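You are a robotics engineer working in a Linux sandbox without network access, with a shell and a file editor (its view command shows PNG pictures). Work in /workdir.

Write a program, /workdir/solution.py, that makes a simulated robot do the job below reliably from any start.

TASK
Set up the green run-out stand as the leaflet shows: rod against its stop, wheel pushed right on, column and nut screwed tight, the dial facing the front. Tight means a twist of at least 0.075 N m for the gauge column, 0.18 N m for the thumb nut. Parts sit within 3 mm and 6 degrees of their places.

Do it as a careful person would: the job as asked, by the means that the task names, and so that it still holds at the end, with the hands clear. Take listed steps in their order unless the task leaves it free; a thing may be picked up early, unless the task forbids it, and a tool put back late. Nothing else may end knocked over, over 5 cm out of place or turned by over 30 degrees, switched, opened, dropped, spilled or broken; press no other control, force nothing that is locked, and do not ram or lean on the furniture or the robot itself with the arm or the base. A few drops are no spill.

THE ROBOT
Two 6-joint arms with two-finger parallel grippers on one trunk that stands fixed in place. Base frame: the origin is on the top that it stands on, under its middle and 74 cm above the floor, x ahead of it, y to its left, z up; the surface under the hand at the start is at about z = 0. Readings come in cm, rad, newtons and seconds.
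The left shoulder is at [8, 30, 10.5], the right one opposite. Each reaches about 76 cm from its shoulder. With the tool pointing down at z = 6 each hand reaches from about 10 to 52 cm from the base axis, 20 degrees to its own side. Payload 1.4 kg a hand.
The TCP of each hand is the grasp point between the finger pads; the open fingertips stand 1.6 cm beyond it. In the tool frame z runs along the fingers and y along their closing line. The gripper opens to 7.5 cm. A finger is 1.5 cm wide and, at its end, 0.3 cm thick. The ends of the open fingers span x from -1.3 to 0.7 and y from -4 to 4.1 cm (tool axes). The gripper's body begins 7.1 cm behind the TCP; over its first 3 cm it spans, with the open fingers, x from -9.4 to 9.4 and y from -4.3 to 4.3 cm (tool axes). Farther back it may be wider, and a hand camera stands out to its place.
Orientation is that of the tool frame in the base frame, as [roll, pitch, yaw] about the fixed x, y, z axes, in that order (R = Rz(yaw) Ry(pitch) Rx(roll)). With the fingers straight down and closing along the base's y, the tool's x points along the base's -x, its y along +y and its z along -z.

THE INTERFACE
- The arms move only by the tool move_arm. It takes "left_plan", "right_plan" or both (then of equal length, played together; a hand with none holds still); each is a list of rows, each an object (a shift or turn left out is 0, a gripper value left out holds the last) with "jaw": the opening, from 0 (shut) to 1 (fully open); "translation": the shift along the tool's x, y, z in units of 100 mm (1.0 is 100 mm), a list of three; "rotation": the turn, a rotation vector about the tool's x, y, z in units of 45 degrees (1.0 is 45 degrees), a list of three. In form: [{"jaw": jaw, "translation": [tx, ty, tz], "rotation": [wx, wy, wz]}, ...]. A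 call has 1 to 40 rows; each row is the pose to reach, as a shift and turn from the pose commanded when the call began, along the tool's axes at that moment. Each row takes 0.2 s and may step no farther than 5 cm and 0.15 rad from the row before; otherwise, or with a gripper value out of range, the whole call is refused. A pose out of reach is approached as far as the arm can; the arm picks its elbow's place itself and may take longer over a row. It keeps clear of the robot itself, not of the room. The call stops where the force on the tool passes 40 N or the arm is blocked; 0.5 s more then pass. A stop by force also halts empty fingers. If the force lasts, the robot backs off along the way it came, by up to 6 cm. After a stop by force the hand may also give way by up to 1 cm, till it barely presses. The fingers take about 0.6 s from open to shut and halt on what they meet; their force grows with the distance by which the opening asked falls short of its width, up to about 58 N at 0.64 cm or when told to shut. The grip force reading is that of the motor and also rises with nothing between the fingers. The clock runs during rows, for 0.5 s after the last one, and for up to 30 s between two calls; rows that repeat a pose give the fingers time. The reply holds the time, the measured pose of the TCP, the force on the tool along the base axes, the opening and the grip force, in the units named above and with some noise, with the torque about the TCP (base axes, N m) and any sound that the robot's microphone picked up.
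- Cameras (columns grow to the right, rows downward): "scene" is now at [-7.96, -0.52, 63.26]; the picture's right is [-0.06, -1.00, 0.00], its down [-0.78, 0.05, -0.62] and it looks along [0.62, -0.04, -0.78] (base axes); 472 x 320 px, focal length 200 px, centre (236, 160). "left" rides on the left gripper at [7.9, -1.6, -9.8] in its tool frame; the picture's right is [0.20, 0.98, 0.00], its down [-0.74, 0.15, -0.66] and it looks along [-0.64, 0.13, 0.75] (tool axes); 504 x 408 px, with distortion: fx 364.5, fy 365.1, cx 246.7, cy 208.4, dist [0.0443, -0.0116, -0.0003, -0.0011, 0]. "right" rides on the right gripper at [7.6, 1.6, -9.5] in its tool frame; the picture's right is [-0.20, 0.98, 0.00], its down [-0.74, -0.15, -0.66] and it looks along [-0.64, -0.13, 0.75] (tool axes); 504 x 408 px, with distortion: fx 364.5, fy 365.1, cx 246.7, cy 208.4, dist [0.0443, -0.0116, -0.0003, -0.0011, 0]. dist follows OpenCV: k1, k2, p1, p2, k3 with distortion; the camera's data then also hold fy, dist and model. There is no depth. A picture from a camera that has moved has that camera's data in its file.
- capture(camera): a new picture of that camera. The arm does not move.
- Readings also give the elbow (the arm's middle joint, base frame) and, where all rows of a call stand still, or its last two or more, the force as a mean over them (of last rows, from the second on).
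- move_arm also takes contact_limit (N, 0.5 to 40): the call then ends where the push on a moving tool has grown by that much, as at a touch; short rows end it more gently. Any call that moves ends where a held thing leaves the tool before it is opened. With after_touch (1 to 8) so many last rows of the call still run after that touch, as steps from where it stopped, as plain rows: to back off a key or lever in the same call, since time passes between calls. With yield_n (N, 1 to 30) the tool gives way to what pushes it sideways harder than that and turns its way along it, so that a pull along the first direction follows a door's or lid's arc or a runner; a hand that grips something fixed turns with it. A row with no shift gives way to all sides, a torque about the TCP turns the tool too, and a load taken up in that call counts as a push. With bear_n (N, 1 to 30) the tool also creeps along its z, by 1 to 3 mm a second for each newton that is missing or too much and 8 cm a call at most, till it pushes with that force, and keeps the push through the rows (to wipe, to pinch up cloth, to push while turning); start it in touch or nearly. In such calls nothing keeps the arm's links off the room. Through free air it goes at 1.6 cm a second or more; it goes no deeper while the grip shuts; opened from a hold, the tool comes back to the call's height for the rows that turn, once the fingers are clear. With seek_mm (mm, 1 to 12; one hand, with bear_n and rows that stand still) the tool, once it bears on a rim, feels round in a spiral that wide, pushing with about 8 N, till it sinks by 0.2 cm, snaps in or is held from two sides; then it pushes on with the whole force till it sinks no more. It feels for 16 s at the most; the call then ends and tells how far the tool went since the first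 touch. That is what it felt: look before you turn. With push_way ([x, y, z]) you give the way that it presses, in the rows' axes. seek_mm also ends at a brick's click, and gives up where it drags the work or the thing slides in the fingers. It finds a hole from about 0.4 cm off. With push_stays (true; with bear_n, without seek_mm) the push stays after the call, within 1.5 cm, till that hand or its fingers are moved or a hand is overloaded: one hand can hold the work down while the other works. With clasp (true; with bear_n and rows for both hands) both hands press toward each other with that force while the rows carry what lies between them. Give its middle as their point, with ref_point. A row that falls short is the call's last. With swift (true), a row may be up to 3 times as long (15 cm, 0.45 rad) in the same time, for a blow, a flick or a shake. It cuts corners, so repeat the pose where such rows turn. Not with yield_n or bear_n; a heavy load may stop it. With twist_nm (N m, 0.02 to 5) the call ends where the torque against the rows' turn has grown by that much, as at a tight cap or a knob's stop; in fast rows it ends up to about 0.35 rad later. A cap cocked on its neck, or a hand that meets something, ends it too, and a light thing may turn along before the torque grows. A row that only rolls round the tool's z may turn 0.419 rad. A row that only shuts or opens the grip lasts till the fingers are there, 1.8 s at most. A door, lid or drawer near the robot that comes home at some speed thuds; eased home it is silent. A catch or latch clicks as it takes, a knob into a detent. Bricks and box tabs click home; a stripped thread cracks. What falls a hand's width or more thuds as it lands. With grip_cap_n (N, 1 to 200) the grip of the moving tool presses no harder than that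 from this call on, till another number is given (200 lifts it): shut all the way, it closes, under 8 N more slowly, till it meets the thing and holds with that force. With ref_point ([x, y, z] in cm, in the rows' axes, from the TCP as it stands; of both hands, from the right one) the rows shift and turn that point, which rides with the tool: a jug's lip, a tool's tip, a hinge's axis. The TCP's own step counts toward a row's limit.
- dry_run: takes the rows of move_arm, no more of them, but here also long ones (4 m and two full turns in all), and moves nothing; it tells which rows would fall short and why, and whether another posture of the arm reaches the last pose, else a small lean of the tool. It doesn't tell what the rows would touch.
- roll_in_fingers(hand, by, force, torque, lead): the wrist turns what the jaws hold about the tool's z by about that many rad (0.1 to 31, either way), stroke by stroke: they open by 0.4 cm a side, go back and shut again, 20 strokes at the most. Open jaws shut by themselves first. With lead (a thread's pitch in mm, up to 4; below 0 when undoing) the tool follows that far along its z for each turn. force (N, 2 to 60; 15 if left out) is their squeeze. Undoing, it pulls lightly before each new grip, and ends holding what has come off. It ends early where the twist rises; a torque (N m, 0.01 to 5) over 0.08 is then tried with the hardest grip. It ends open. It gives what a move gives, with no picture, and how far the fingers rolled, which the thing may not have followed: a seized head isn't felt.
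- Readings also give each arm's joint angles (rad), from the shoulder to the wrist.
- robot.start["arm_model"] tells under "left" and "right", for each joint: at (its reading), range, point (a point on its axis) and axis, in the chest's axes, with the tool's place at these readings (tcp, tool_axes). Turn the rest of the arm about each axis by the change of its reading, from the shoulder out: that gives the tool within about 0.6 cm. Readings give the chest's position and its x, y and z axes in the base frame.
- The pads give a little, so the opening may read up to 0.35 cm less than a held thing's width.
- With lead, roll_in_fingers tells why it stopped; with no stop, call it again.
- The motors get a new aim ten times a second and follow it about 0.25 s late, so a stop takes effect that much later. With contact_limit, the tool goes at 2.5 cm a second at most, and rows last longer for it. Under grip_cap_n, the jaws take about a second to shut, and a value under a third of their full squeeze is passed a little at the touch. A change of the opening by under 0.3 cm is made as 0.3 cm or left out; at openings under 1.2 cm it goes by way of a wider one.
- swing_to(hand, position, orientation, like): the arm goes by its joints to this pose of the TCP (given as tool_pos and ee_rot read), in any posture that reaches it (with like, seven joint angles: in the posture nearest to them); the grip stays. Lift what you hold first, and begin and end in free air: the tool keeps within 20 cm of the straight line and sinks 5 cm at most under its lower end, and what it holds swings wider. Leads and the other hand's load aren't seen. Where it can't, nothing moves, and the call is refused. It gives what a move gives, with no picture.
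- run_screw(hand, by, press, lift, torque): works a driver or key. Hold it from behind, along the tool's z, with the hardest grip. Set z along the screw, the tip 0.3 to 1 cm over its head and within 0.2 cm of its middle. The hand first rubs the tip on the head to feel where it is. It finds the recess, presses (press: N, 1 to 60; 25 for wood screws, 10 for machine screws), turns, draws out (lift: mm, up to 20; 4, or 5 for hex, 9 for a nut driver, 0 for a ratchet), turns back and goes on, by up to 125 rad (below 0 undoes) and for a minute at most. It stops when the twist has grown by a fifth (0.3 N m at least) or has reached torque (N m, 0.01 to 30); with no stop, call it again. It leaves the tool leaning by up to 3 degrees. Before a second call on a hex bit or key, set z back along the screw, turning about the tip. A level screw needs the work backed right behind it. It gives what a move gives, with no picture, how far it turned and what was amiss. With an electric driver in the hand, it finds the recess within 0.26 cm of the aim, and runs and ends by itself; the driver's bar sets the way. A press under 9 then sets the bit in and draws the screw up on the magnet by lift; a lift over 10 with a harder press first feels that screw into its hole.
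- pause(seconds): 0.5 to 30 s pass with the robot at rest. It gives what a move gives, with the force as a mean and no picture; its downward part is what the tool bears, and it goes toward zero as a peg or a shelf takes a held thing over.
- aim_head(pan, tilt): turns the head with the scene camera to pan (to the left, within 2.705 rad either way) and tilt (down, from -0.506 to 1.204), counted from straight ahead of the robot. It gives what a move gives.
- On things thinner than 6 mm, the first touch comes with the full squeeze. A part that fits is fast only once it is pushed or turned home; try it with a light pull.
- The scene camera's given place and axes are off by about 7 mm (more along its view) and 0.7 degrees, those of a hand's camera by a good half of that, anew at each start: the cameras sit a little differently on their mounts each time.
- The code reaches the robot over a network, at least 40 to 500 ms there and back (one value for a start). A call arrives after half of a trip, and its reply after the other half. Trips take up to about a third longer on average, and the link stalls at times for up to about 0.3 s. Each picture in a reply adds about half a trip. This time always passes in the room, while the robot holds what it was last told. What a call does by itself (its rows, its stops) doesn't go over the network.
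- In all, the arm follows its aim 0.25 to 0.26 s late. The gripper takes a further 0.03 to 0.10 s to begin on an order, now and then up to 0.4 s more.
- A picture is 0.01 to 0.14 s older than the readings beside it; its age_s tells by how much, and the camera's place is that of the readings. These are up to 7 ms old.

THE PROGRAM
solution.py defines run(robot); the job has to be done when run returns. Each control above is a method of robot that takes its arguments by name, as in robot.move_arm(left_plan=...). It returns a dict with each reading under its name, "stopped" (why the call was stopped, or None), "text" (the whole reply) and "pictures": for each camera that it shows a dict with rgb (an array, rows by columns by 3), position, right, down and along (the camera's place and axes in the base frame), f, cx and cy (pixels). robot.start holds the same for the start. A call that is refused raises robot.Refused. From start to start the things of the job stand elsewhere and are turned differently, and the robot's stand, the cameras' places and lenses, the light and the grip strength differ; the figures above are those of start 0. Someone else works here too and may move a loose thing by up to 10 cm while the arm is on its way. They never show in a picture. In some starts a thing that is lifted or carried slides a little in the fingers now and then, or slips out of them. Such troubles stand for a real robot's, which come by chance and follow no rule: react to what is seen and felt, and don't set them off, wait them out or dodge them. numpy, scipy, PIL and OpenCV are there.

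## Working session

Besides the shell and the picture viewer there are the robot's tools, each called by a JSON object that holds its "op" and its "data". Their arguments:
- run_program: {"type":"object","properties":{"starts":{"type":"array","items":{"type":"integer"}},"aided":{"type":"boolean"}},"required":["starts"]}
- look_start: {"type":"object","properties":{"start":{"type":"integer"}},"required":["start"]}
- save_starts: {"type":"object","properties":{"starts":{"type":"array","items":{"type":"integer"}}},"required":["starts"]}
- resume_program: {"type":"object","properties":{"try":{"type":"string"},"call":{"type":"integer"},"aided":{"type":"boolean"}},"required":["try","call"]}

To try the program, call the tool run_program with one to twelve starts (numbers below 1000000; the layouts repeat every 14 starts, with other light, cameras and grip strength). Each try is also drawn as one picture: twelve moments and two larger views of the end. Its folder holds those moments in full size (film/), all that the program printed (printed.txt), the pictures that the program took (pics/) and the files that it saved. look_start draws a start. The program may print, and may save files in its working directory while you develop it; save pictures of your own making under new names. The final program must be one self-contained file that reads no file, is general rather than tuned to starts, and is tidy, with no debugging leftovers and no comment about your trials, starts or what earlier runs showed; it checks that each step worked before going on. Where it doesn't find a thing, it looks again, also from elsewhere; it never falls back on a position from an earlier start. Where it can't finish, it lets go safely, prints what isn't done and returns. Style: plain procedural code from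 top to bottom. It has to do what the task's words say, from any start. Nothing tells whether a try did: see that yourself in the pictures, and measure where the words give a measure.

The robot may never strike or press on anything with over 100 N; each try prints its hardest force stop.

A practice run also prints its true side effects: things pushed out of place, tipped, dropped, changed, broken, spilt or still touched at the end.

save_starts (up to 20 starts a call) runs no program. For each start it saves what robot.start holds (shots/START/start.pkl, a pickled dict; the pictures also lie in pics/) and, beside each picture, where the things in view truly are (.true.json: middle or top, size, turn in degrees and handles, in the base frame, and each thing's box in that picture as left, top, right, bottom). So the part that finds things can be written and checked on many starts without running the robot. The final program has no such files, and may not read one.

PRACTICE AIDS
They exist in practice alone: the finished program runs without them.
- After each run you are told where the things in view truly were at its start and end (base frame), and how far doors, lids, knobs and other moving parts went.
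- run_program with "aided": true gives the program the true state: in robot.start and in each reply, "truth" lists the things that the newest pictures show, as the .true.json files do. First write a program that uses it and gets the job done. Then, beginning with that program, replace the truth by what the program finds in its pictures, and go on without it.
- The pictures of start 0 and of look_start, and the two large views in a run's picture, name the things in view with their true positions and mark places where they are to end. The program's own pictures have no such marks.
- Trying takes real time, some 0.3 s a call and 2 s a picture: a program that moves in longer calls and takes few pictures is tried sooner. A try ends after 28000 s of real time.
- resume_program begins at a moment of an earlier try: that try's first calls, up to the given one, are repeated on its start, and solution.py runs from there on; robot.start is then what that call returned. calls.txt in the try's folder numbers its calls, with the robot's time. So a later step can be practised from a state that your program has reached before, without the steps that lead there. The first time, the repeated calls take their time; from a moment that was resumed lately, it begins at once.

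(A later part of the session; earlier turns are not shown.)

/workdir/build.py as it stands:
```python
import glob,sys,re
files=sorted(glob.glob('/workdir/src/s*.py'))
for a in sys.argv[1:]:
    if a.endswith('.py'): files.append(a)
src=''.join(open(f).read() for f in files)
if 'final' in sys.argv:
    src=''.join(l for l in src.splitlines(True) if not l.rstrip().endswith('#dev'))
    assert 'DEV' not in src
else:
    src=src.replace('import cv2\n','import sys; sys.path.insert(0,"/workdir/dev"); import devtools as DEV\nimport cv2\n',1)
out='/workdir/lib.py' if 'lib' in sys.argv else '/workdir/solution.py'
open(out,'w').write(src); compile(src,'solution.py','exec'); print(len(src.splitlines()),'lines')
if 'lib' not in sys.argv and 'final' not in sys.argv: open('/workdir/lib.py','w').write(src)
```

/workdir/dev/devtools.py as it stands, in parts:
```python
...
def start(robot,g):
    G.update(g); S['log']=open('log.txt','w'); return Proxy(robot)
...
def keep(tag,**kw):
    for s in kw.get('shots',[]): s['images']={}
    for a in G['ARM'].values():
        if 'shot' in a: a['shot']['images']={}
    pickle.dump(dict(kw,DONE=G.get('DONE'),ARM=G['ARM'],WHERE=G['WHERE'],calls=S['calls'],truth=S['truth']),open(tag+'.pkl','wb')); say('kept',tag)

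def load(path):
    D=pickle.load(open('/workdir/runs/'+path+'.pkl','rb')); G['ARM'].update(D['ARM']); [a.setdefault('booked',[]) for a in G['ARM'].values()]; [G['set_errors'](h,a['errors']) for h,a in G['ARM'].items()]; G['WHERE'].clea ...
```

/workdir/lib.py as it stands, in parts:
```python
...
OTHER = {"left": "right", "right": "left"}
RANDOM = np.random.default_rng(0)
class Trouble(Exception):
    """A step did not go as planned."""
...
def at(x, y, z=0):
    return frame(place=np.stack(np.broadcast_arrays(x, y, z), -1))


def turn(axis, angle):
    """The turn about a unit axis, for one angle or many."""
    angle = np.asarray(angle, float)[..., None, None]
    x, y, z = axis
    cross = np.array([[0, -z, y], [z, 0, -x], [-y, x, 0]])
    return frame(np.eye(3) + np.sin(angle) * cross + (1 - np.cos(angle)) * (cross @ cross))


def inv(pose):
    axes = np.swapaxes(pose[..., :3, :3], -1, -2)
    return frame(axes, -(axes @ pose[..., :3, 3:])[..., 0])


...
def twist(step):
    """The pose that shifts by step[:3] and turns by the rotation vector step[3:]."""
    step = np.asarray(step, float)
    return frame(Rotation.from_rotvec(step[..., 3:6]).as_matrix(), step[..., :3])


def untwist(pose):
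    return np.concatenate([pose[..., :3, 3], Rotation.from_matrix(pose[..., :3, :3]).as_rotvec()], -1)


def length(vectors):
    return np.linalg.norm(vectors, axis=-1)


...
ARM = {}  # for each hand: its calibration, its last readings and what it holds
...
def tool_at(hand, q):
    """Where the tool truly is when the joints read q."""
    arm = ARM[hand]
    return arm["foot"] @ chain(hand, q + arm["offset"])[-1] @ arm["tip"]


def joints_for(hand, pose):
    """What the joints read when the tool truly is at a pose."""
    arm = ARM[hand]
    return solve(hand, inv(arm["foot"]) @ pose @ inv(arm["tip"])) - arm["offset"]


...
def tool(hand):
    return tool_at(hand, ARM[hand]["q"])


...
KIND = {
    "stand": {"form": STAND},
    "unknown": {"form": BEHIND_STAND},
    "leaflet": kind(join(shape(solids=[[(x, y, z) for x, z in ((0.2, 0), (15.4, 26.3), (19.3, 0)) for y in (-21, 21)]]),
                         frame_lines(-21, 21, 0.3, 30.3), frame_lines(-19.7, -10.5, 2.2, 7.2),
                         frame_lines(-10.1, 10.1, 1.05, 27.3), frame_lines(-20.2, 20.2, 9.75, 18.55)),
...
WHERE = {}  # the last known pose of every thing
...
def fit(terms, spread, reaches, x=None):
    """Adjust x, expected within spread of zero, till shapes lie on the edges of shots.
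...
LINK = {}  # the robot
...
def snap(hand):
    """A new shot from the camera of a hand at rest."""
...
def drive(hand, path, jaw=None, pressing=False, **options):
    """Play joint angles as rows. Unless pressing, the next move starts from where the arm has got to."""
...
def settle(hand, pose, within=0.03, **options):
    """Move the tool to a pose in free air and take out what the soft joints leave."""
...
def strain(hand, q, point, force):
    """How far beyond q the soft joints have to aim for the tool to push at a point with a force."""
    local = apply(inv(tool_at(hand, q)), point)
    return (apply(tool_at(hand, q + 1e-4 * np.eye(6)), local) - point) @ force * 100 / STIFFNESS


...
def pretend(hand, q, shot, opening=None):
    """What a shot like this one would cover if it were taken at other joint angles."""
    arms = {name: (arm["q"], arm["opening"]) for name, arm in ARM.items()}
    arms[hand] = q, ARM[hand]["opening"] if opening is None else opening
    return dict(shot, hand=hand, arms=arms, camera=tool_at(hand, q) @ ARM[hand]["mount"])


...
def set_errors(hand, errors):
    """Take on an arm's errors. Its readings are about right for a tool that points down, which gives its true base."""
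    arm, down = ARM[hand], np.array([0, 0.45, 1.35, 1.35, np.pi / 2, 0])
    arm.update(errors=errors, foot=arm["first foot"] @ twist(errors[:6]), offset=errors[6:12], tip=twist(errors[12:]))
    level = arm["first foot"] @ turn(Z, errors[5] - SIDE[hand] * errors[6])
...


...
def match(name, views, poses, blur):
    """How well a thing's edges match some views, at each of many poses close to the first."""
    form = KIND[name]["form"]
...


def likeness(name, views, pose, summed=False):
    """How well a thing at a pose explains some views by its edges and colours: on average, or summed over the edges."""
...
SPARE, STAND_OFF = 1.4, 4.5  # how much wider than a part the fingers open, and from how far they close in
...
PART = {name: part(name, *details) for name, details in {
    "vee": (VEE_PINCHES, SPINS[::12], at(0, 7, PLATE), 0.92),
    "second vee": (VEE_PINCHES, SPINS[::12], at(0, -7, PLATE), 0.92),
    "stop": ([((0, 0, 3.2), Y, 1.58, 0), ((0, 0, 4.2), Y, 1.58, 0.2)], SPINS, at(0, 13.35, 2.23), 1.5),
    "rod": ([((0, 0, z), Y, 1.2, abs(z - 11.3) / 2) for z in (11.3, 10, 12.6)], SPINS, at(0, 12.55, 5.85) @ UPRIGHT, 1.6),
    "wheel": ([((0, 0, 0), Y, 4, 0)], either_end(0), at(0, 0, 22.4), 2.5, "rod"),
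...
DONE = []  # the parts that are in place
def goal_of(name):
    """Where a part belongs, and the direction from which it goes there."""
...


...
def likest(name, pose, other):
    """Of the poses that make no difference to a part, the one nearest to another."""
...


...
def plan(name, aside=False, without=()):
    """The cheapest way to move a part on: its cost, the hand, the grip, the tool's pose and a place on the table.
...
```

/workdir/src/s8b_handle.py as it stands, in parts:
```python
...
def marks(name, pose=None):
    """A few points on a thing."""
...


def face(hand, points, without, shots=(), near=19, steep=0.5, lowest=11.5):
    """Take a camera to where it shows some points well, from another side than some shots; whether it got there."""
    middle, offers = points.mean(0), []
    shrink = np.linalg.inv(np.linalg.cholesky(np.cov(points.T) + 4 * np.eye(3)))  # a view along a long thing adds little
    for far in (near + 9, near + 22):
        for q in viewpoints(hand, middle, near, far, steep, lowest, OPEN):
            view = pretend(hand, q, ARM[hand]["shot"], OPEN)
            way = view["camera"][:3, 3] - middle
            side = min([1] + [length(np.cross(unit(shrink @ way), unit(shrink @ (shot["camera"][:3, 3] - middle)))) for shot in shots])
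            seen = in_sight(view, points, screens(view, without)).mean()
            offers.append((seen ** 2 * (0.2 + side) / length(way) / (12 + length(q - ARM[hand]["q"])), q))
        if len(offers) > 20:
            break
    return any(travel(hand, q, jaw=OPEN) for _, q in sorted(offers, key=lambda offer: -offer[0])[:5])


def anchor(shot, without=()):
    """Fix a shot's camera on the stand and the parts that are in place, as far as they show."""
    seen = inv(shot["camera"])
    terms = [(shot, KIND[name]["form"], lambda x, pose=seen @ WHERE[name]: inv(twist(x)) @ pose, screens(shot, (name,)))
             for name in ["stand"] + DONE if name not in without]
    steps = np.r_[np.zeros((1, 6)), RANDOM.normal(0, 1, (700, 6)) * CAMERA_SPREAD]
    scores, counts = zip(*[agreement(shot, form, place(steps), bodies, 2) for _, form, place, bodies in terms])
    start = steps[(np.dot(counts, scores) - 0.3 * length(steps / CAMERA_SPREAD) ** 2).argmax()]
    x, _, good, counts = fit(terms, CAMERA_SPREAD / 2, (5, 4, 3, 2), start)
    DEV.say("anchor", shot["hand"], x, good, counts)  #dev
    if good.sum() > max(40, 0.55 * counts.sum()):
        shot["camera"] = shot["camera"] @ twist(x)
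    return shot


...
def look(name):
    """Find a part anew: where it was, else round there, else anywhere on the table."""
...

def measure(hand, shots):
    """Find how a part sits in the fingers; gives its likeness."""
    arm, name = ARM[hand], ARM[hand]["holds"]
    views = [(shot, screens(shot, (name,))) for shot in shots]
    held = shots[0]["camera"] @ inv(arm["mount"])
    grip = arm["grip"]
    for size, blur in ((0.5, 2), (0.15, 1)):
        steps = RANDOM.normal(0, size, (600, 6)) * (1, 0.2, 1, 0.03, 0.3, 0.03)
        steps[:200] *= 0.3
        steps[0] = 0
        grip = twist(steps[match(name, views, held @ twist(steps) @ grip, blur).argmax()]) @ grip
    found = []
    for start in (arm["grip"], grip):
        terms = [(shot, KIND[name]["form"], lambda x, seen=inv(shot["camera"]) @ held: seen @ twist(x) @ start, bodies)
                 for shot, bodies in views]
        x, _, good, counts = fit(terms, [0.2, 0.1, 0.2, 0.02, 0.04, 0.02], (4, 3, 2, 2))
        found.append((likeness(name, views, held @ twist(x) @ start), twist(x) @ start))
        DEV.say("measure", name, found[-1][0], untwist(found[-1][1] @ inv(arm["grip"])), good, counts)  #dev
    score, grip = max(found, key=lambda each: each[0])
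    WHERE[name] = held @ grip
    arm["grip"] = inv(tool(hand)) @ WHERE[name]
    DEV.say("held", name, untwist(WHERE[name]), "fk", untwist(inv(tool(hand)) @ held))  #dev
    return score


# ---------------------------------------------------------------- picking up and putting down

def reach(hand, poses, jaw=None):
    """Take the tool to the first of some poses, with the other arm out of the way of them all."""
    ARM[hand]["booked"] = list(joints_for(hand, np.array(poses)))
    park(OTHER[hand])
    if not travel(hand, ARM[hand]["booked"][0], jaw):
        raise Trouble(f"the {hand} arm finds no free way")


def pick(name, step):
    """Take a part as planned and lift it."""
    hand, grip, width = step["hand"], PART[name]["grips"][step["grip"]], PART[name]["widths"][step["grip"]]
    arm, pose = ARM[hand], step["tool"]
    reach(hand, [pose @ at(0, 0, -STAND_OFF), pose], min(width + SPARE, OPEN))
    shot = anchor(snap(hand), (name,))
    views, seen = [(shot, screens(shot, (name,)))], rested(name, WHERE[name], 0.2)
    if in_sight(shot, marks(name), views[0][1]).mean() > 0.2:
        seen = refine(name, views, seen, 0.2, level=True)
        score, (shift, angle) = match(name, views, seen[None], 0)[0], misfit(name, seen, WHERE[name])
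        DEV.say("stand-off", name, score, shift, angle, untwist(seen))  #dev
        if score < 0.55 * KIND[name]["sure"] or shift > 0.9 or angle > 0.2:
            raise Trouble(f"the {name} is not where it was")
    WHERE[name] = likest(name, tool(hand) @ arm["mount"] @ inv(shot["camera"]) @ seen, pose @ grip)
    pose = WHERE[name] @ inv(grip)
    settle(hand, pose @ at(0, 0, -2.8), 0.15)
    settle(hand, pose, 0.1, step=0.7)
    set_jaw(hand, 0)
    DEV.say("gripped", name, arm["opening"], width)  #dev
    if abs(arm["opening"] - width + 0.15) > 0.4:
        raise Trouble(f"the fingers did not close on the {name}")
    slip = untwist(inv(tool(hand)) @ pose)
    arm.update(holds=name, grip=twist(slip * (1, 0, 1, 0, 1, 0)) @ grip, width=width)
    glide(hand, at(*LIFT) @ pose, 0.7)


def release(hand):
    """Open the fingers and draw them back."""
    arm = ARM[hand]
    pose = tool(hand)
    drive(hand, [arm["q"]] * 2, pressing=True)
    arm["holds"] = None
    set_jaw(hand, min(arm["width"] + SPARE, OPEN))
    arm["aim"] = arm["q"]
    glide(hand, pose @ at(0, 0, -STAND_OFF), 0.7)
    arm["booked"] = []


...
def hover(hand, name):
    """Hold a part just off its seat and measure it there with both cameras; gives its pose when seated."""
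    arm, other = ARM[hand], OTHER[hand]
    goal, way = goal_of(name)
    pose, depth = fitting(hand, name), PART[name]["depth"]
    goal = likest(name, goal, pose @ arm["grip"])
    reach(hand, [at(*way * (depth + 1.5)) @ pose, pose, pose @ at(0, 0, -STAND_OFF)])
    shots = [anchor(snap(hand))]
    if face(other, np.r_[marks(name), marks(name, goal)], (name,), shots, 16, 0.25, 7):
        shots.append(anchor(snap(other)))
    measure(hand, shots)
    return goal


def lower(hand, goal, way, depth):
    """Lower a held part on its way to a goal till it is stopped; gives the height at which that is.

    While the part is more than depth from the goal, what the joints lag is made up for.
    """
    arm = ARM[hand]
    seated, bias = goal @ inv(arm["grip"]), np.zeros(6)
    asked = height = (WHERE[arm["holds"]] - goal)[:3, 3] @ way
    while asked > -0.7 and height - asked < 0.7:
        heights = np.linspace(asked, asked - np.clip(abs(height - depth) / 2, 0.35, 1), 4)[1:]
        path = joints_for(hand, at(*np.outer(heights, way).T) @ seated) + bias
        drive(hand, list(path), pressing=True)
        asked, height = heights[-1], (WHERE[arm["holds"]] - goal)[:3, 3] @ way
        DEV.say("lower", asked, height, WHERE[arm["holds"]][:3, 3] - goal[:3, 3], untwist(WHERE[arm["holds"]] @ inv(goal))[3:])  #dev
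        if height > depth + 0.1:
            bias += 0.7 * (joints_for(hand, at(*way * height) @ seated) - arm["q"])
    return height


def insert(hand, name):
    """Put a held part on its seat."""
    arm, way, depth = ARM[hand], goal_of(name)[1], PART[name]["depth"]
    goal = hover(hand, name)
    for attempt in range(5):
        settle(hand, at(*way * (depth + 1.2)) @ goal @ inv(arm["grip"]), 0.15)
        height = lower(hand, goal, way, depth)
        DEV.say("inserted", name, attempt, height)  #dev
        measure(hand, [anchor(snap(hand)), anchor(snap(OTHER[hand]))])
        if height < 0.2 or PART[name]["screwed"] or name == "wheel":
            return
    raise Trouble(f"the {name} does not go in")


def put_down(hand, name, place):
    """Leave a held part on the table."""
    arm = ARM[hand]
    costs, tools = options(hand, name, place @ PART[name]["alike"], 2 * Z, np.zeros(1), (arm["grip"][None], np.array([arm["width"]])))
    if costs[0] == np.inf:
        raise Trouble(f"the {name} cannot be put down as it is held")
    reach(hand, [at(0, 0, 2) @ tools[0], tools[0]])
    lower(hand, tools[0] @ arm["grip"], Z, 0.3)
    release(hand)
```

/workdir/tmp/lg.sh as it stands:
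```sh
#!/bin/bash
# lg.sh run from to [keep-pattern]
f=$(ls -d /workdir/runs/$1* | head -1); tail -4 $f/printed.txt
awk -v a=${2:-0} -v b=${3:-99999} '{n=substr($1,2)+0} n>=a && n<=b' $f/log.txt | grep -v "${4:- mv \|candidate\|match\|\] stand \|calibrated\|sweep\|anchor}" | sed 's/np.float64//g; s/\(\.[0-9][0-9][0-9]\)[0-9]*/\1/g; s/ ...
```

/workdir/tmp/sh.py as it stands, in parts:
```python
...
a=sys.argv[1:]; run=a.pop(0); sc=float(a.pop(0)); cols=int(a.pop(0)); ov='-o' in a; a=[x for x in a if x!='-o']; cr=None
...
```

```bash
cd /workdir; python - <<'E'
p='src/s8b_handle.py'; s=open(p).read()
s=s.replace('''    reach(hand, [at(*way * (depth + 1.5)) @ pose, pose, pose @ at(0, 0, -STAND_OFF)])
    shots = [anchor(snap(hand))]
    if face(other, np.r_[marks(name), marks(name, goal)], (name,), shots, 16, 0.25, 7):
        shots.append(anchor(snap(other)))
    measure(hand, shots)
''','''    reach(hand, [at(*way * (depth + 1.5)) @ pose, pose, pose @ at(0, 0, -STAND_OFF)])
    shots = [pretend(hand, arm["q"], arm["shot"])]
    arm["watched"] = face(other, np.r_[marks(name), marks(name, goal)], (name,), shots, 16, 0.25, 7)
    measure(hand)
''')
s=s.replace('''def measure(hand, shots):
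    """Find how a part sits in the fingers; gives its likeness."""
    arm, name = ARM[hand], ARM[hand]["holds"]
''','''def measure(hand):
    """Find how a part sits in the fingers, with the other camera too if that watches; gives its likeness."""
    arm, name = ARM[hand], ARM[hand]["holds"]
    shots = [anchor(snap(each)) for each in [hand] + [OTHER[hand]] * arm["watched"]]
''')
s=s.replace("measure(hand, [anchor(snap(hand)), anchor(snap(OTHER[hand]))])","measure(hand)")
open(p,'w').write(s)
E
cat > dev/main_x6.py <<'E'

def run(robot):
    robot = DEV.start(robot, globals()); LINK['robot'] = robot
    DEV.load('020_start0/rod')
    name = 'wheel'
    look(name); step = plan(name); hand = step['hand']; arm = ARM[hand]
    pick(name, step); goal = hover(hand, name); way = goal_of(name)[1]
    q0 = arm['q'].copy()
    for label, amp, pat in (('none', 0, [0, 0, 0]), ('fast', 0.012, [1, -0.85, 0.7, -0.55, 0.4, -0.25, 0.1, 0]), ('fastbig', 0.024, [1, -0.85, 0.7, -0.55, 0.4, -0.25, 0.1, 0]), ('slow', 0.012, [1, 1, -0.75, -0.75, 0.5, 0.5, -0.3, -0.3, 0.1, 0])):
        E = []
        for k in range(6):
            d = np.array([1, 1, 1, 1, 1, 1]) * (-1) ** k * 0.02 * (1, 0.5, -0.5, 1, 1, 1)
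            drive(hand, [q0 + d, q0 + d] + [q0 + a * amp * np.array([0.6, 0.8, -0.8, 1, 1, 1]) for a in pat], pressing=True)
            E.append(np.r_[(arm['q'] - q0) * 1000, 10 * (tool(hand) - tool_at(hand, q0))[:3, 3]])
        E = np.array(E); DEV.say('dither', label, 'half', ((E[::2].mean(0) - E[1::2].mean(0)) / 2).round(1), 'sd', (E[::2].std(0) / 2 + E[1::2].std(0) / 2).round(1))
    arm['aim'] = arm['q']
    settle(hand, at(*way * 3.7) @ goal @ inv(arm['grip']), 0.15); measure(hand)
    lower(hand, goal, way, 2.5); measure(hand)
    DEV.keep('wheel_on', hand=hand)
    bias = np.zeros(6)
    for f in (1, 2, 3, 4, 6, 8, 10, 12, 14, 16, 18, 20, 22, 24, 26):
        h = (WHERE['wheel'] - goal)[:3, 3] @ way
        q = joints_for(hand, at(*way * h) @ goal @ inv(arm['grip']))
        bias += 0.6 * (q - arm['q'])
        aim = q + bias + strain(hand, q, WHERE['wheel'][:3, 3], -way * f)
        r = drive(hand, list(np.linspace(arm['aim'], aim, 4)[1:]), pressing=True)
        DEV.say('push', f, WHERE['wheel'][:3, 3] - goal[:3, 3], untwist(WHERE['wheel'] @ inv(goal))[3:], arm['force'], (arm['aim'] - arm['q']), bias)
        if r['stopped']: break
        if f in (8, 16, 26): snap(hand)
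    measure(hand)
E
python build.py dev/main_x6.py
```

```text
1653 lines
```

{"op": "resume_program", "data": {"try": "020_start0", "call": 260, "aided": true}}

```text
start 0: the program ran to its end; ended at 733 s after 57 calls; force stops 0; side effects: ro wheel is still touched; picture: runs/022_start0/film.png
truly, at the start (base frame, cm): dowelled vee block middle [16.1, 18.8, 2.3], turned 64.0 degrees; dowelled vee block middle [27.0, 30.6, 2.3], turned 95.0 degrees; end stop middle [38.2, -38.0, 3.7], turned -84.0 degrees; test rod middle [44.4, 32.6, 3.2], turned -79.0 degrees; turning wheel middle [38.5, 27.4, 4.2], turned -79.0 degrees; height sleeve middle [47.4, -17.2, 2.5], turned -88.0 degrees; gauge arm middle [43.7, -28.8, 0.7], turned -90.0 degrees; dial gauge middle [40.0, -13.8, 3.2], turned -112.0 degrees; gauge column middle [16.2, -24.1, 0.9], turned -147.0 degrees; thumb nut middle [29.5, -28.2, 0.8], turned 48.0 degrees; cradle board middle [40.9, 31.9, 1.6], turned -79.0 degrees; gauge board middle [42.2, -37.6, 2.8], turned -84.0 degrees; leaflet middle [62.4, 2.1, 13.3], turned -90.0 degrees
truly, at the end (base frame, cm): dowelled vee block middle [30.0, 3.5, 4.5], turned 90.0 degrees; dowelled vee block middle [30.0, -10.5, 4.5], turned 90.0 degrees; test rod middle [29.9, -2.9, 5.9], turned -91.0 degrees; turning wheel middle [29.8, -13.3, 6.0], turned -90.0 degrees; height sleeve middle [47.4, -17.2, 2.5], turned -88.0 degrees; gauge arm middle [43.7, -28.8, 0.7], turned -90.0 degrees; dial gauge middle [16.4, -2.0, 1.0], turned 56.0 degrees; gauge column middle [16.2, -24.1, 0.9], turned -147.0 degrees; thumb nut middle [29.5, -28.2, 0.8], turned 48.0 degrees; gauge board middle [42.1, -37.6, 2.8], turned -84.0 degrees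; leaflet middle [62.4, 2.1, 13.3], turned -90.0 degrees
```

```bash
cd /workdir; W=240 tmp/lg.sh 022 0 999 " mv "
```

```text
[263 610s] anchor left [0. 0. 0. 0. 0. 0.] [0 0 0 0 0] [0 0 0 0 0]
[265 614s] anchor left [0. 0. 0. 0. 0. 0.] [0 0 0 0 0] [0 0 0 0 0]
[265 614s] look wheel 0.762 [ 8.456 30.952 4.237 1.578 0.158 0.144] ((0.140), (0.029))
[267 622s] anchor left [-0.053 -0.01 -0.022 0.003 -0.001 -0.001] [144 11 0 11 0] [166 13 0 12 0]
[267 622s] stand-off wheel 0.712 0.015 0.013 [ 8.448 30.964 4.237 1.566 0.15 0.15 ]
[270 628s] gripped wheel 3.88 4
[273 640s] anchor left [-0.087 -0.204 0.11 0.003 0.001 -0.001] [56 0 30 0 21] [65 0 38 0 40]
[273 640s] measure wheel 0.628 [-0.117 0.012 0.099 -0. 0.037 0.001] [69] [91]
[273 640s] measure wheel 0.66 [-0.195 0.02 0.256 -0.003 -0.019 -0.001] [64] [88]
[273 640s] held wheel [ 0.078 -14.069 5.967 -0.932 -1.617 -1.595] fk [ 0.09 -0.098 0.239 0.001 0.003 -0.001]
[279 655s] dither none half [ 3.1 5.5 -9.3 8.1 3.9 3.2 -1.1 -0.4 -0.2] sd [0.7 3.9 5.1 2.9 1.9 2.5 0.3 0.3 1. ]
[285 672s] dither fast half [ 0.1 0.1 -0. 0.4 -0.2 0.3 -0.1 0. -0.1] sd [0.3 1.3 3.8 2.6 1.9 1.2 0.2 0.2 1. ]
[291 689s] dither fastbig half [-0.2 -0.7 -0.2 0.9 0.7 -0.8 0.2 0.2 0.4] sd [0.6 1. 3.8 3.4 1.9 1.8 0.2 0.1 0.8]
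[297 708s] dither slow half [-0. -0. 1.9 -1.3 0.5 -0.2 0.1 0.1 -0.5] sd [0.7 2.5 7.2 5. 1.3 2. 0.3 0.3 0.9]
[300 710s] anchor left [-0.193 -0.168 0.136 0.002 -0.002 -0. ] [58 0 32 0 21] [64 0 45 0 43]
[300 710s] measure wheel 0.175 [-0.012 -0.05 0.055 0.003 -0.005 0.001] [11] [90]
[300 710s] measure wheel 0.613 [-0.098 0.093 -0.329 -0. 0.063 0.01 ] [66] [90]
[300 710s] held wheel [ -0.289 -13.535 6.046 -0.86 -1.547 -1.617] fk [ 0.011 -0.224 0.228 0.002 0.002 0.001]
[301 712s] lower 3.096 3.177 [-0.161 -3.179 -0.303] [ 0.005 0.004 -0.001]
[302 714s] lower 2.746 2.804 [-0.086 -2.804 -0.012] [-0.002 0. -0.002]
[303 716s] lower 2.396 2.68 [ 0.048 -2.68 0.076] [-0.011 -0.001 -0.002]
[304 717s] lower 2.046 2.501 [ 0.038 -2.5 0.179] [-0.011 -0.001 -0.002]
[305 718s] lower 1.696 2.399 [-0.003 -2.398 0.209] [-0.018 -0. -0.006]
[306 718s] anchor left [-0.242 -0.017 0.11 0.005 -0.003 0.002] [60 0 64 0 20] [66 0 77 0 49]
[306 718s] measure wheel 0.178 [ 0.103 -0.047 -0.042 0.001 0.011 -0.006] [22] [84]
[306 718s] measure wheel 0.617 [-0.002 0.165 -0.147 -0.041 -0.068 -0.004] [66] [82]
[306 718s] held wheel [ -0.258 -12.403 6.254 -0.962 -1.69 -1.587] fk [-0.07 -0.275 0.132 0.002 0.004 0.004]
[306 718s] kept wheel_on
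[307 720s] push 1 [-0.017 -2.526 0.179] [0.029 0.017 0.01 ] [-3.3 7.4 -2.9] [-0.003 0.018 -0.02 0.041 0.012 0.008] [-0.002 0.075 -0.139 0.123 0. 0.018]
[308 722s] push 2 [ 0.148 -2.028 -0.346] [0.041 0.003 0.015] [ 3.7 -12.3 2.6] [-0.004 0. -0.001 0.03 0.004 0.003] [-0. 0.04 -0.067 0.064 0.003 0.012]
[309 723s] push 3 [ 0.172 -1.075 -0.384] [0.036 0.001 0.014] [ 1.9 -5. 0.8] [-0.005 -0.006 0.005 0.03 0.005 -0. ] [-0.001 -0.002 -0. 0.012 -0.007 0.005]
[310 724s] push 4 [ 0.195 -0.015 -0.337] [0.02 0.003 0.012] [ 3.2 -10.1 0.5] [-0.005 -0.014 0.019 0.036 0.013 -0.004] [-0.002 -0.035 0.05 -0.028 -0.016 -0.002]
[311 726s] push 6 [ 0.019 0.178 -0.024] [-0.033 -0.004 -0.011] [ 2.4 -9.6 0.2] [-0.015 -0.003 0.008 0.115 0.043 0.004] [-0.001 -0.055 0.076 -0.049 -0.021 -0.007]
[312 727s] push 8 [-0.017 0.231 0.229] [-0.025 0.001 -0.009] [ 0.6 -2.5 -2.4] [-0.02 0.007 0.009 0.151 0.068 0.007] [ 0.001 -0.031 0.034 -0.008 -0.013 -0.001]
[314 729s] push 10 [0.092 0.266 0.084] [-0.015 -0. -0. ] [-0.7 -6.5 -2. ] [-0.024 0.009 0.012 0.184 0.084 0.005] [ 0.004 -0.012 0.007 0.016 -0.005 0.005]
[315 731s] push 12 [0.198 0.318 0.059] [-0.006 -0.005 0.003] [-0.1 -8.9 -1.3] [-0.029 0.01 0.018 0.217 0.097 0.005] [ 0.006 -0.004 -0.006 0.029 -0.002 0.006]
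[316 733s] push 14 [ 0.112 -0.788 -0.12 ] [-0.052 0.004 -0.001] [0.3 0.7 0.1] [0. 0. 0. 0. 0. 0.] [ 0.007 -0.001 -0.01 0.036 -0.003 0.006]
[317 733s] anchor left [-0.067 -0.3 -0.413 0.003 -0.006 -0.001] [25 0 85 0 29] [ 76 0 125 0 51]
[317 733s] measure wheel 0.269 [ 0.037 0.027 0.01 -0.002 0.01 -0.001] [15] [57]
[317 733s] measure wheel 0.466 [ 0.027 0.251 -0.093 -0.024 -0.004 -0.014] [43] [61]
[317 733s] held wheel [ -0.078 -10.099 5.963 -0.933 -1.664 -1.554] fk [ 0.485 -0.25 -0.093 0.006 0.002 0.004]
```

```bash
cd /workdir; W=260 tmp/lg.sh 022 315 316 xxx; python tmp/sh.py 022 2.0 3 -c 150,130,370,350 273 300 306 313 317;  cp tmp/a.png tmp/b.png; python tmp/sh.py 022 2.0 3 -o -c 150,130,370,350 273 300 306 313 317; python -c "
import cv2,numpy as np; a=cv2.imread('tmp/a.png'); b=cv2.imread('tmp/b.png'); b[440:,880:]=a[:440,440:880]; cv2.imwrite('tmp/a.png',b)"
```

```text
[315 731s] mv l 3 [-0.43 -8.9 7.44] lag [ 0.39 6.26 -0.38] [0.259 0.004 0.061] F [-0.1 -8.9 -1.3] T [-0.09 0.05 -0.09] w 3.88 57.6 
[315 731s] push 12 [0.198 0.318 0.059] [-0.006 -0.005 0.003] [-0.1 -8.9 -1.3] [-0.029 0.01 0.018 0.217 0.097 0.005] [ 0.006 -0.004 -0.006 0.029 -0.002 0.006]
[316 733s] mv l 3 [-0.5 -9.94 7.23] lag [ 0.5 8.33 -0.15] [ 0.348 -0.003 0.072] F [0.3 0.7 0.1] T [-0.14 0.09 -0.02] w 3.88 58.2 stopped in row 3 (left hand): the arm was blocked; the commanded pose is now the measured one stops so far: 1 stopped in row 3 (lef
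[316 733s] push 14 [ 0.112 -0.788 -0.12 ] [-0.052 0.004 -0.001] [0.3 0.7 0.1] [0. 0. 0. 0. 0. 0.] [ 0.007 -0.001 -0.01 0.036 -0.003 0.006]
[273, 300, 306, 313, 317]
[273, 300, 306, 313, 317]
```

View /workdir/tmp/a.png

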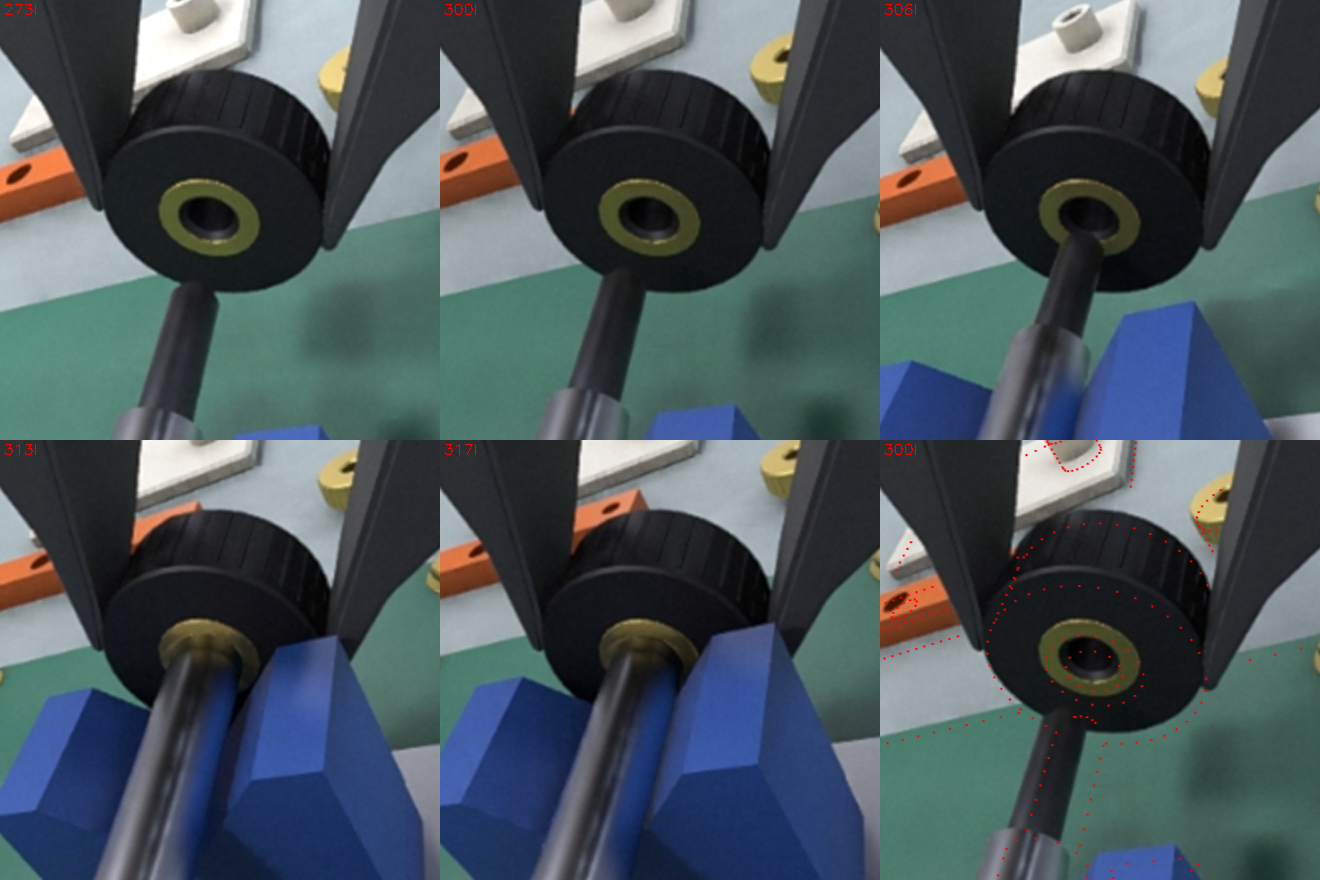

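```bash
cd /workdir; W=150 tmp/lg.sh 022 272 299 anchor | cut -d' ' -f1,5-30 | cut -c1-110
```

```text
[272 39 [ -0.65 -13.55 7.33] lag [-0.11 0.01 -0.35] [0.001 0.007 0.005] F [0.5 0.8 0.2] T [ 0.02 0.02 -0.02] w
[273 0.628 [-0.117 0.012 0.099 -0. 0.037 0.001] [69] [91]
[273 0.66 [-0.195 0.02 0.256 -0.003 -0.019 -0.001] [64] [88]
[273 [ 0.078 -14.069 5.967 -0.932 -1.617 -1.595] fk [ 0.09 -0.098 0.239 0.001 0.003 -0.001]
[274 5 [ -0.86 -13.57 7.07] lag [0.21 0.02 0.27] [-0.012 -0.001 -0.002] F [-0.6 1.9 -1.5] T [-0.02 -0.05 0.03]
[275 5 [ -0.64 -13.52 7.08] lag [-0.01 -0.03 0.25] [-0.002 -0.001 -0.002] F [-1.9 2.7 -0.8] T [-0.02 0.03 0.01
[276 5 [ -0.81 -13.62 6.95] lag [0.16 0.07 0.39] [-0.011 0. -0.007] F [ 0.1 -2.4 -0.1] T [-0.01 -0.03 0.02] w 
[277 5 [ -0.65 -13.59 7.17] lag [-0. 0.04 0.17] [-0. -0.003 -0.005] F [ 0.3 1.8 -1. ] T [-0.04 0.01 -0.01] w 3
[278 5 [ -0.84 -13.64 6.96] lag [0.19 0.09 0.38] [-0.01 -0.002 -0.005] F [-0.4 -0.1 0.4] T [ 0.01 0.02 -0.03] 
[279 5 [ -0.57 -13.52 6.81] lag [-0.08 -0.03 0.52] [-0.009 -0.008 0. ] F [ 0. -0.4 -0.2] T [-0.02 0.04 -0.04] 
[279 half [ 3.1 5.5 -9.3 8.1 3.9 3.2 -1.1 -0.4 -0.2] sd [0.7 3.9 5.1 2.9 1.9 2.5 0.3 0.3 1. ]
[280 10 [ -0.67 -13.53 7.12] lag [ 0.02 -0.02 0.21] [-0.007 -0. -0.006] F [ 0.1 1.2 -1.1] T [-0.04 0.01 0.05] 
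[281 10 [ -0.69 -13.52 6.91] lag [ 0.03 -0.03 0.42] [-0.007 -0.004 -0.005] F [ 0.2 -1.1 0.3] T [-0.02 0. -0.01
[282 10 [ -0.73 -13.54 6.86] lag [ 0.07 -0.01 0.47] [-0.007 -0.004 -0.003] F [-1.6 7.5 -2.2] T [-0.03 0.02 0.0
[283 10 [ -0.72 -13.55 6.88] lag [0.06 0. 0.45] [-0.009 -0.004 -0.002] F [ 0.3 -1.6 0.1] T [0. 0. 0.01] w 3.88
[284 10 [ -0.74 -13.55 6.84] lag [0.08 0. 0.49] [-0.011 -0.006 -0.002] F [ 0.1 -3.1 0.5] T [-0.01 0.01 0.02] w
[285 10 [ -0.68 -13.58 7.06] lag [0.03 0.03 0.27] [-0.007 -0. -0.004] F [ 0.2 2. -0.7] T [ 0.01 0.03 -0.01] w 
[285 half [ 0.1 0.1 -0. 0.4 -0.2 0.3 -0.1 0. -0.1] sd [0.3 1.3 3.8 2.6 1.9 1.2 0.2 0.2 1. ]
[286 10 [ -0.73 -13.54 6.96] lag [ 0.07 -0.01 0.37] [-0.005 -0.004 -0.003] F [-0.3 0.1 -0.9] T [ 0.02 0.02 -0.
[287 10 [ -0.75 -13.58 7.09] lag [0.1 0.03 0.24] [-0.003 -0.003 -0.007] F [ 1.2 -2.4 1. ] T [-0.01 0.05 -0.02]
[288 10 [ -0.75 -13.56 7.03] lag [0.1 0.01 0.3 ] [-0.007 -0. -0.004] F [ 0.2 2.4 -0.6] T [0. 0.02 0.03] w 3.88
[289 10 [ -0.74 -13.59 6.87] lag [0.08 0.04 0.46] [-0.005 -0.002 -0.004] F [ 0. -1.3 -0.5] T [0.03 0. 0.01] w 
[290 10 [ -0.67 -13.52 7.1 ] lag [ 0.02 -0.03 0.23] [-0.007 -0.002 -0.004] F [-0.5 0.1 -1. ] T [0.03 0. 0.04] 
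[291 10 [ -0.76 -13.58 6.88] lag [0.1 0.03 0.45] [-0.008 -0.006 -0.001] F [-0.5 2.2 -0.7] T [-0.03 0. 0.01] w 
[291 half [-0.2 -0.7 -0.2 0.9 0.7 -0.8 0.2 0.2 0.4] sd [0.6 1. 3.8 3.4 1.9 1.8 0.2 0.1 0.8]
[292 12 [ -0.74 -13.5 6.76] lag [ 0.08 -0.05 0.57] [-0.01 -0.002 -0.001] F [-0.3 0.8 -0.8] T [-0.04 0. 0. ] w 
[293 12 [ -0.66 -13.55 6.75] lag [ 0. -0. 0.58] [-0.008 -0.002 -0.001] F [ 0.3 -2.6 0.1] T [0.02 0. 0. ] w 3.8
[294 12 [ -0.69 -13.51 6.66] lag [ 0.04 -0.04 0.67] [-0.01 -0.003 -0.004] F [-2.8 6.4 -1.7] T [-0.03 -0.04 0.0
[295 12 [ -0.74 -13.59 6.99] lag [0.09 0.04 0.34] [-0.007 -0.002 -0.006] F [ 0.4 -1.8 0.1] T [ 0. 0.03 -0.04] 
[296 12 [ -0.67 -13.54 6.79] lag [ 0.01 -0.01 0.54] [-0.009 -0.004 -0.003] F [ 2.7 -12.2 1. ] T [ 0.04 0.13 -0
[297 12 [ -0.73 -13.49 6.74] lag [ 0.08 -0.06 0.59] [-0.01 -0.006 -0.001] F [-1.1 4.3 -2.7] T [ 0. -0.04 0.03]
[297 half [-0. -0. 1.9 -1.3 0.5 -0.2 0.1 0.1 -0.5] sd [0.7 2.5 7.2 5. 1.3 2. 0.3 0.3 0.9]
[298 2 [ -0.96 -13.07 7.7 ] lag [ 0.02 0.01 -0.28] [ 0. 0.003 -0.004] F [-1.7 2.9 -1.2] T [ 0. 0.01 -0.04] w 3
[299 2 [ -0.86 -13.08 7.42] lag [-0.08 0.03 0. ] [-0. 0.002 -0.002] F [ 2.4 -9.4 2.1] T [ 0.07 0.01 -0.03] w 3
```

```bash
cd /workdir; python - <<'E'
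p='src/s8b_handle.py'; s=open(p).read()
s=s.replace('''    """Fix a shot's camera on the stand and the parts that are in place, as far as they show."""
''','''    """Fix a shot's camera on the stand and the parts in place, as far as they show, and trim the arm to it."""
''')
s=s.replace('''        shot["camera"] = shot["camera"] @ twist(x)
''','''        shot["camera"] = shot["camera"] @ twist(x)
        ARM[shot["hand"]]["foot"] = shot["camera"] @ seen @ ARM[shot["hand"]]["foot"]
''')
s=s.replace('''    middle, offers = points.mean(0), []
''','''    set_errors(hand, ARM[hand]["errors"])
    middle, offers = points.mean(0), []
''')
s=s.replace('''    ARM[hand]["booked"] = list(joints_for(hand, np.array(poses)))
''','''    set_errors(hand, ARM[hand]["errors"])
    ARM[hand]["booked"] = list(joints_for(hand, np.array(poses)))
''')
s=s.replace("likest(name, tool(hand) @ arm[\"mount\"] @ inv(shot[\"camera\"]) @ seen, pose @ grip)","likest(name, seen, pose @ grip)")
a=s.index('    held = shots[0]["camera"] @ inv(arm["mount"])'); b=s.index('# ---------------------------------------------------------------- picking')
s=s[:a]+'''    sight = turn(Y, -0.68)  # its z runs along the hand camera's view, which tells little of depth
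    held, grips = tool(hand) @ sight, [inv(sight) @ arm["grip"]] * 2
    spread = np.array([0.2, 0.05, 0.2, 0.01, 0.05, 0.01]) * (1 if arm["watched"] else np.array([1, 1, 0.08, 1, 0.15, 1]))
    for size, blur in ((2.5, 2), (0.8, 1)):
        steps = RANDOM.normal(0, size, (600, 6)) * spread * RANDOM.uniform(0, 1.3, (600, 1))
        steps[0] = 0
        grips[1] = twist(steps[match(name, views, held @ twist(steps) @ grips[1], blur).argmax()]) @ grips[1]
    found = []
    for grip, doubt in zip(grips, (0, 0.04)):
        terms = [(shot, KIND[name]["form"], lambda x, seen=inv(shot["camera"]) @ held: seen @ twist(x) @ grip, bodies)
                 for shot, bodies in views]
        x, _, good, counts = fit(terms, spread, (4, 3, 2, 2))
        found.append((match(name, views, (held @ twist(x) @ grip)[None], 0)[0] - doubt, sight @ twist(x) @ grip))
        DEV.say("measure", name, found[-1][0], untwist(found[-1][1] @ inv(arm["grip"])), good, counts)  #dev
    score, arm["grip"] = max(found, key=lambda each: each[0])
    WHERE[name] = tool(hand) @ arm["grip"]
    DEV.say("held", name, untwist(WHERE[name]))  #dev
    return score


'''+s[b:]
a=s.index('def lower('); b=s.index('def put_down(')
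s=s[:a]+'''def height_of(hand, goal, way):
    return (WHERE[ARM[hand]["holds"]] - goal)[:3, 3] @ way


def lower(hand, goal, way, depth):
    """Lower a held part on its way to a goal till it is stopped; gives the height at which that is.

    While the part is more than depth from the goal, what the joints lag is made up for.
    """
    arm = ARM[hand]
    seated, bias, waits = goal @ inv(arm["grip"]), np.zeros(6), 3
    asked = height = height_of(hand, goal, way)
    while asked > -0.7 and height - asked < 0.7:
        astray = length((WHERE[arm["holds"]] - goal)[:3, 3] - way * height)
        step = np.clip(abs(height - depth) / 2, 0.35, 1)
        if depth + 0.1 < height < depth + 0.55 and astray > 0.07 and waits:
            step, waits = 0.03, waits - 1
        heights = np.linspace(asked, asked - step, 4)[1:]
        drive(hand, list(joints_for(hand, at(*np.outer(heights, way).T) @ seated) + bias), pressing=True)
        asked, height = heights[-1], height_of(hand, goal, way)
        DEV.say("lower", asked, height, WHERE[arm["holds"]][:3, 3] - goal[:3, 3], untwist(WHERE[arm["holds"]] @ inv(goal))[3:])  #dev
        if height > depth + 0.1:
            bias += 0.6 * (joints_for(hand, at(*way * height) @ seated) - arm["q"])
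    return height


def press(hand, goal, way, least):
    """Push a held part home, keeping it straight, with more and more force but at least some; gives its height."""
    arm, bias, force = ARM[hand], np.zeros(6), 0
    height = height_of(hand, goal, way)
    while force < least or (height > 0.1 and force < 30):
        force += 1.5 + force / 6
        q = joints_for(hand, at(*way * height) @ goal @ inv(arm["grip"]))
        bias += 0.5 * (q - arm["q"])
        aim = q + bias + strain(hand, q, WHERE[arm["holds"]][:3, 3], -way * force)
        lag = untwist(inv(tool(hand)) @ tool_at(hand, aim))
        if length(lag[:3]) > 6.5 or length(lag[3:]) > 0.27:
            break
        if drive(hand, list(np.linspace(arm["aim"], aim, 4)[1:]), pressing=True)["stopped"]:
            break
        height = height_of(hand, goal, way)
        DEV.say("press", force, height, WHERE[arm["holds"]][:3, 3] - goal[:3, 3], untwist(WHERE[arm["holds"]] @ inv(goal))[3:], bias)  #dev
    return height


def insert(hand, name):
    """Put a held part on its seat."""
    arm, way, depth = ARM[hand], goal_of(name)[1], PART[name]["depth"]
    goal = hover(hand, name)
    for attempt in range(5):
        settle(hand, at(*way * (depth + 1.2)) @ goal @ inv(arm["grip"]), 0.15)
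        height = lower(hand, goal, way, depth)
        DEV.say("inserted", name, attempt, height)  #dev
        if PART[name]["screwed"]:
            return measure(hand)
        if height < depth - 0.15:
            height = press(hand, goal, way, 7 if name == "wheel" else 0)
        if height < 0.2:
            return
        measure(hand)
    raise Trouble(f"the {name} does not go in")


'''+s[b:]
s=s.replace('''    drive(hand, [arm["q"]] * 2, pressing=True)
    arm["holds"] = None
''','''    drive(hand, list(np.linspace(arm["aim"], arm["q"], 6)[1:]), pressing=True)
    arm["holds"] = None
''')
open(p,'w').write(s)
E
cat > dev/main_x5.py <<'E'

def move(name, aside=False):
    for k in range(4):
        look(name); step = plan(name, aside); DEV.say('plan', name, step['cost'], step['hand'], untwist(step['tool']), step['place'] is not None and untwist(step['place'])); hand = step['hand']
        pick(name, step)
        if step['place'] is None:
            insert(hand, name); return hand
        put_down(hand, name, step['place'])
        if aside: return

def run(robot):
    robot = DEV.start(robot, globals()); LINK['robot'] = robot
    DEV.load('020_start0/rod')
    name = 'wheel'
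    release(move(name)); look(name); DONE.append(name); DEV.keep(name)
    hand = move('column'); DEV.keep('column_on', hand=hand)
E
python build.py dev/main_x5.py
```

```text
1671 lines
```

{"op": "resume_program", "data": {"try": "020_start0", "call": 260, "aided": true}}

```text
start 0: the program ran to its end; ended at 789 s after 90 calls; force stops 0; side effects: ro column is still touched; picture: runs/023_start0/film.png
truly, at the start (base frame, cm): dowelled vee block middle [16.1, 18.8, 2.3], turned 64.0 degrees; dowelled vee block middle [27.0, 30.6, 2.3], turned 95.0 degrees; end stop middle [38.2, -38.0, 3.7], turned -84.0 degrees; test rod middle [44.4, 32.6, 3.2], turned -79.0 degrees; turning wheel middle [38.5, 27.4, 4.2], turned -79.0 degrees; height sleeve middle [47.4, -17.2, 2.5], turned -88.0 degrees; gauge arm middle [43.7, -28.8, 0.7], turned -90.0 degrees; dial gauge middle [40.0, -13.8, 3.2], turned -112.0 degrees; gauge column middle [16.2, -24.1, 0.9], turned -147.0 degrees; thumb nut middle [29.5, -28.2, 0.8], turned 48.0 degrees; cradle board middle [40.9, 31.9, 1.6], turned -79.0 degrees; gauge board middle [42.2, -37.6, 2.8], turned -84.0 degrees; leaflet middle [62.4, 2.1, 13.3], turned -90.0 degrees
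truly, at the end (base frame, cm): dowelled vee block middle [30.0, 3.5, 4.5], turned 90.0 degrees; dowelled vee block middle [30.0, -10.5, 4.5], turned 90.0 degrees; end stop middle [30.0, 9.9, 4.9], turned 33.0 degrees; test rod middle [30.0, -2.8, 5.9], turned -90.0 degrees; turning wheel middle [30.0, -13.2, 5.8], turned -90.0 degrees; height sleeve middle [47.4, -17.2, 2.5], turned -88.0 degrees; gauge arm middle [43.7, -28.8, 0.7], turned -90.0 degrees; dial gauge middle [16.4, -2.0, 1.0], turned 56.0 degrees; gauge column middle [37.0, -3.5, 7.7], turned -35.0 degrees; thumb nut middle [29.5, -28.2, 0.8], turned 48.0 degrees; leaflet middle [62.4, 2.1, 13.3], turned -90.0 degrees; cradle board middle [40.9, 31.9, 1.6], turned -79.0 degrees; gauge board middle [42.1, -37.6, 2.8], turned -84.0 degrees
```

```bash
cd /workdir; W=200 tmp/lg.sh 023
```

```text
[265 615s] look wheel 0.76 [ 8.473 30.995 4.21 1.575 0.151 0.146] ((0.142), (0.025))
[265 615s] plan wheel 3.253 left [ 8.426 31.24 5.334 1.913 2.314 -0.167] False
[267 623s] stand-off wheel 0.702 0.055 0.01 [ 8.46 30.942 4.21 1.566 0.15 0.15 ]
[270 628s] gripped wheel 3.88 4
[274 639s] measure wheel 0.623 [-0.004 0.003 -0.004 -0. 0.002 -0.001] [55] [95]
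[274 639s] measure wheel 0.591 [-0.026 0.012 0.099 -0.004 -0.015 -0.013] [58] [95]
[274 639s] held wheel [ -0.274 -14.08 6.334 1.413 0.793 -0.811]
[279 649s] lower 3.119 3.156 [-0.087 -3.159 -0.392] [0.007 0.004 0.003]
[280 650s] lower 2.769 2.752 [-0.074 -2.753 -0.116] [-0. 0.001 0.003]
[281 652s] lower 2.739 2.781 [ 0.006 -2.782 -0.106] [-0. -0.003 -0.004]
[282 653s] lower 2.709 2.642 [-0.034 -2.642 -0.045] [-0. -0.003 -0.004]
[283 654s] lower 2.359 2.535 [ 0.048 -2.535 0.097] [-0.006 0.001 0.002]
[284 656s] lower 2.009 2.441 [-0.011 -2.44 0.139] [-0.014 -0.001 0. ]
[285 657s] lower 1.659 2.285 [-0.04 -2.283 0.21 ] [-0.022 -0.002 -0.002]
[286 659s] lower 1.309 2.274 [-0.029 -2.272 0.237] [-0.037 -0.001 -0.003]
[286 659s] inserted wheel 0 2.274
[287 660s] press 1.5 2.347 [ 0.019 -2.347 0.05 ] [ 0.006 -0.001 -0.002] [ 0.002 0.022 -0.036 0.032 0.006 0.001]
[288 662s] press 3.25 1.015 [ 0.239 -1.019 -0.177] [ 0.058 -0.01 0.012] [ 0.002 0.019 -0.03 0.027 0.006 0.002]
[289 663s] press 5.292 -0.222 [ 0.349 0.218 -0.227] [ 0.03 -0.011 0.014] [-0.001 -0.017 0.028 -0.022 -0.01 -0.001]
[290 664s] press 7.674 -0.4 [ 0.334 0.396 -0.138] [-0.028 -0.012 0.002] [-0.001 -0.036 0.055 -0.043 -0.023 -0.004]
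[298 683s] look wheel 0.688 [ 0.008 -9.746 5.787 1.413 0.788 -0.807] ((0.087), (0.037))
[298 683s] kept wheel
[302 693s] look column 0.447 [-14.032 -15.706 1.556 1.708 0.029 0.013] ((0.326), (0.111))
[302 693s] plan column 8.03 right [-13.634 -19.637 2.165 -1.915 1.972 0.905] [ 9. -10.5 2.2 0. 0. 0. ]
[304 701s] stand-off column 0.578 0.113 0.042 [-14.124 -15.793 1.514 1.679 0.048 0.043]
[308 707s] gripped column 1.07 1.2
[312 721s] lower 0.96 0.904 [0.138 0.019 0.904] [-0.006 -0.001 0.004]
[313 722s] lower 0.61 0.568 [0.082 0.027 0.568] [-0.003 -0.002 -0.004]
[314 724s] lower 0.58 0.573 [0.06 0.013 0.573] [ 0.001 -0.002 -0.002]
[315 725s] lower 0.23 0.273 [0.04 0.044 0.273] [ 0.003 -0.004 -0.001]
[316 727s] lower -0.12 0.244 [0.073 0.036 0.244] [ 0.012 -0.006 -0.004]
[317 728s] lower -0.47 0.25 [0.036 0.255 0.25 ] [ 0.022 -0.005 -0.003]
[324 745s] look column 0.659 [ 9.188 -10.08 2.355 0. -0.001 -1.569] ((0.249), (0.031))
[324 745s] plan column 1.432 right [ 8.946 -10.218 8.605 -0.771 2.87 0.067] False
[326 751s] stand-off column 0.644 0.003 0.001 [ 9.187 -10.076 2.355 -0. 0. -1.605]
[335 764s] gripped column 1.1 1.2
[340 776s] measure column 0.633 [ 0.001 -0.009 0.043 -0.002 -0.002 0. ] [85 68] [108 80]
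[340 776s] measure column 0.597 [-0.009 -0.013 0.047 -0.003 0. -0.002] [81 70] [106 80]
[340 776s] held column [ 7.052 -0.024 4.887 -0.003 0.001 1.045]
[342 780s] lower 1.804 1.61 [0.043 0.008 1.61 ] [-0.001 0.003 -0. ]
[343 781s] lower 1.454 1.185 [-0.041 -0.048 1.185] [-0.003 0.005 -0. ]
[344 782s] lower 1.104 0.911 [-0.04 -0.015 0.911] [-0.002 0.004 -0. ]
[345 784s] lower 0.754 0.555 [0.002 0.011 0.555] [-0.001 0.001 0.002]
[346 785s] lower 0.404 0.54 [0.022 0.017 0.54 ] [ 0.002 -0.001 0.001]
[347 786s] lower 0.054 0.515 [0.039 0.02 0.515] [ 0.002 -0.003 0.001]
[348 788s] lower -0.299 0.484 [-0.02 0.141 0.484] [ 0.006 -0.006 0.002]
[348 788s] inserted column 0 0.484
[350 788s] measure column 0.617 [ 0.01 -0. 0.014 -0.001 0.003 0. ] [80 69] [108 79]
[350 788s] measure column 0.59 [-0.017 0.045 0.022 0.012 0.011 0.002] [71 67] [104 80]
[350 788s] held column [ 6.999 0.015 2.761 0. -0.006 1.047]
[350 788s] kept column_on
```

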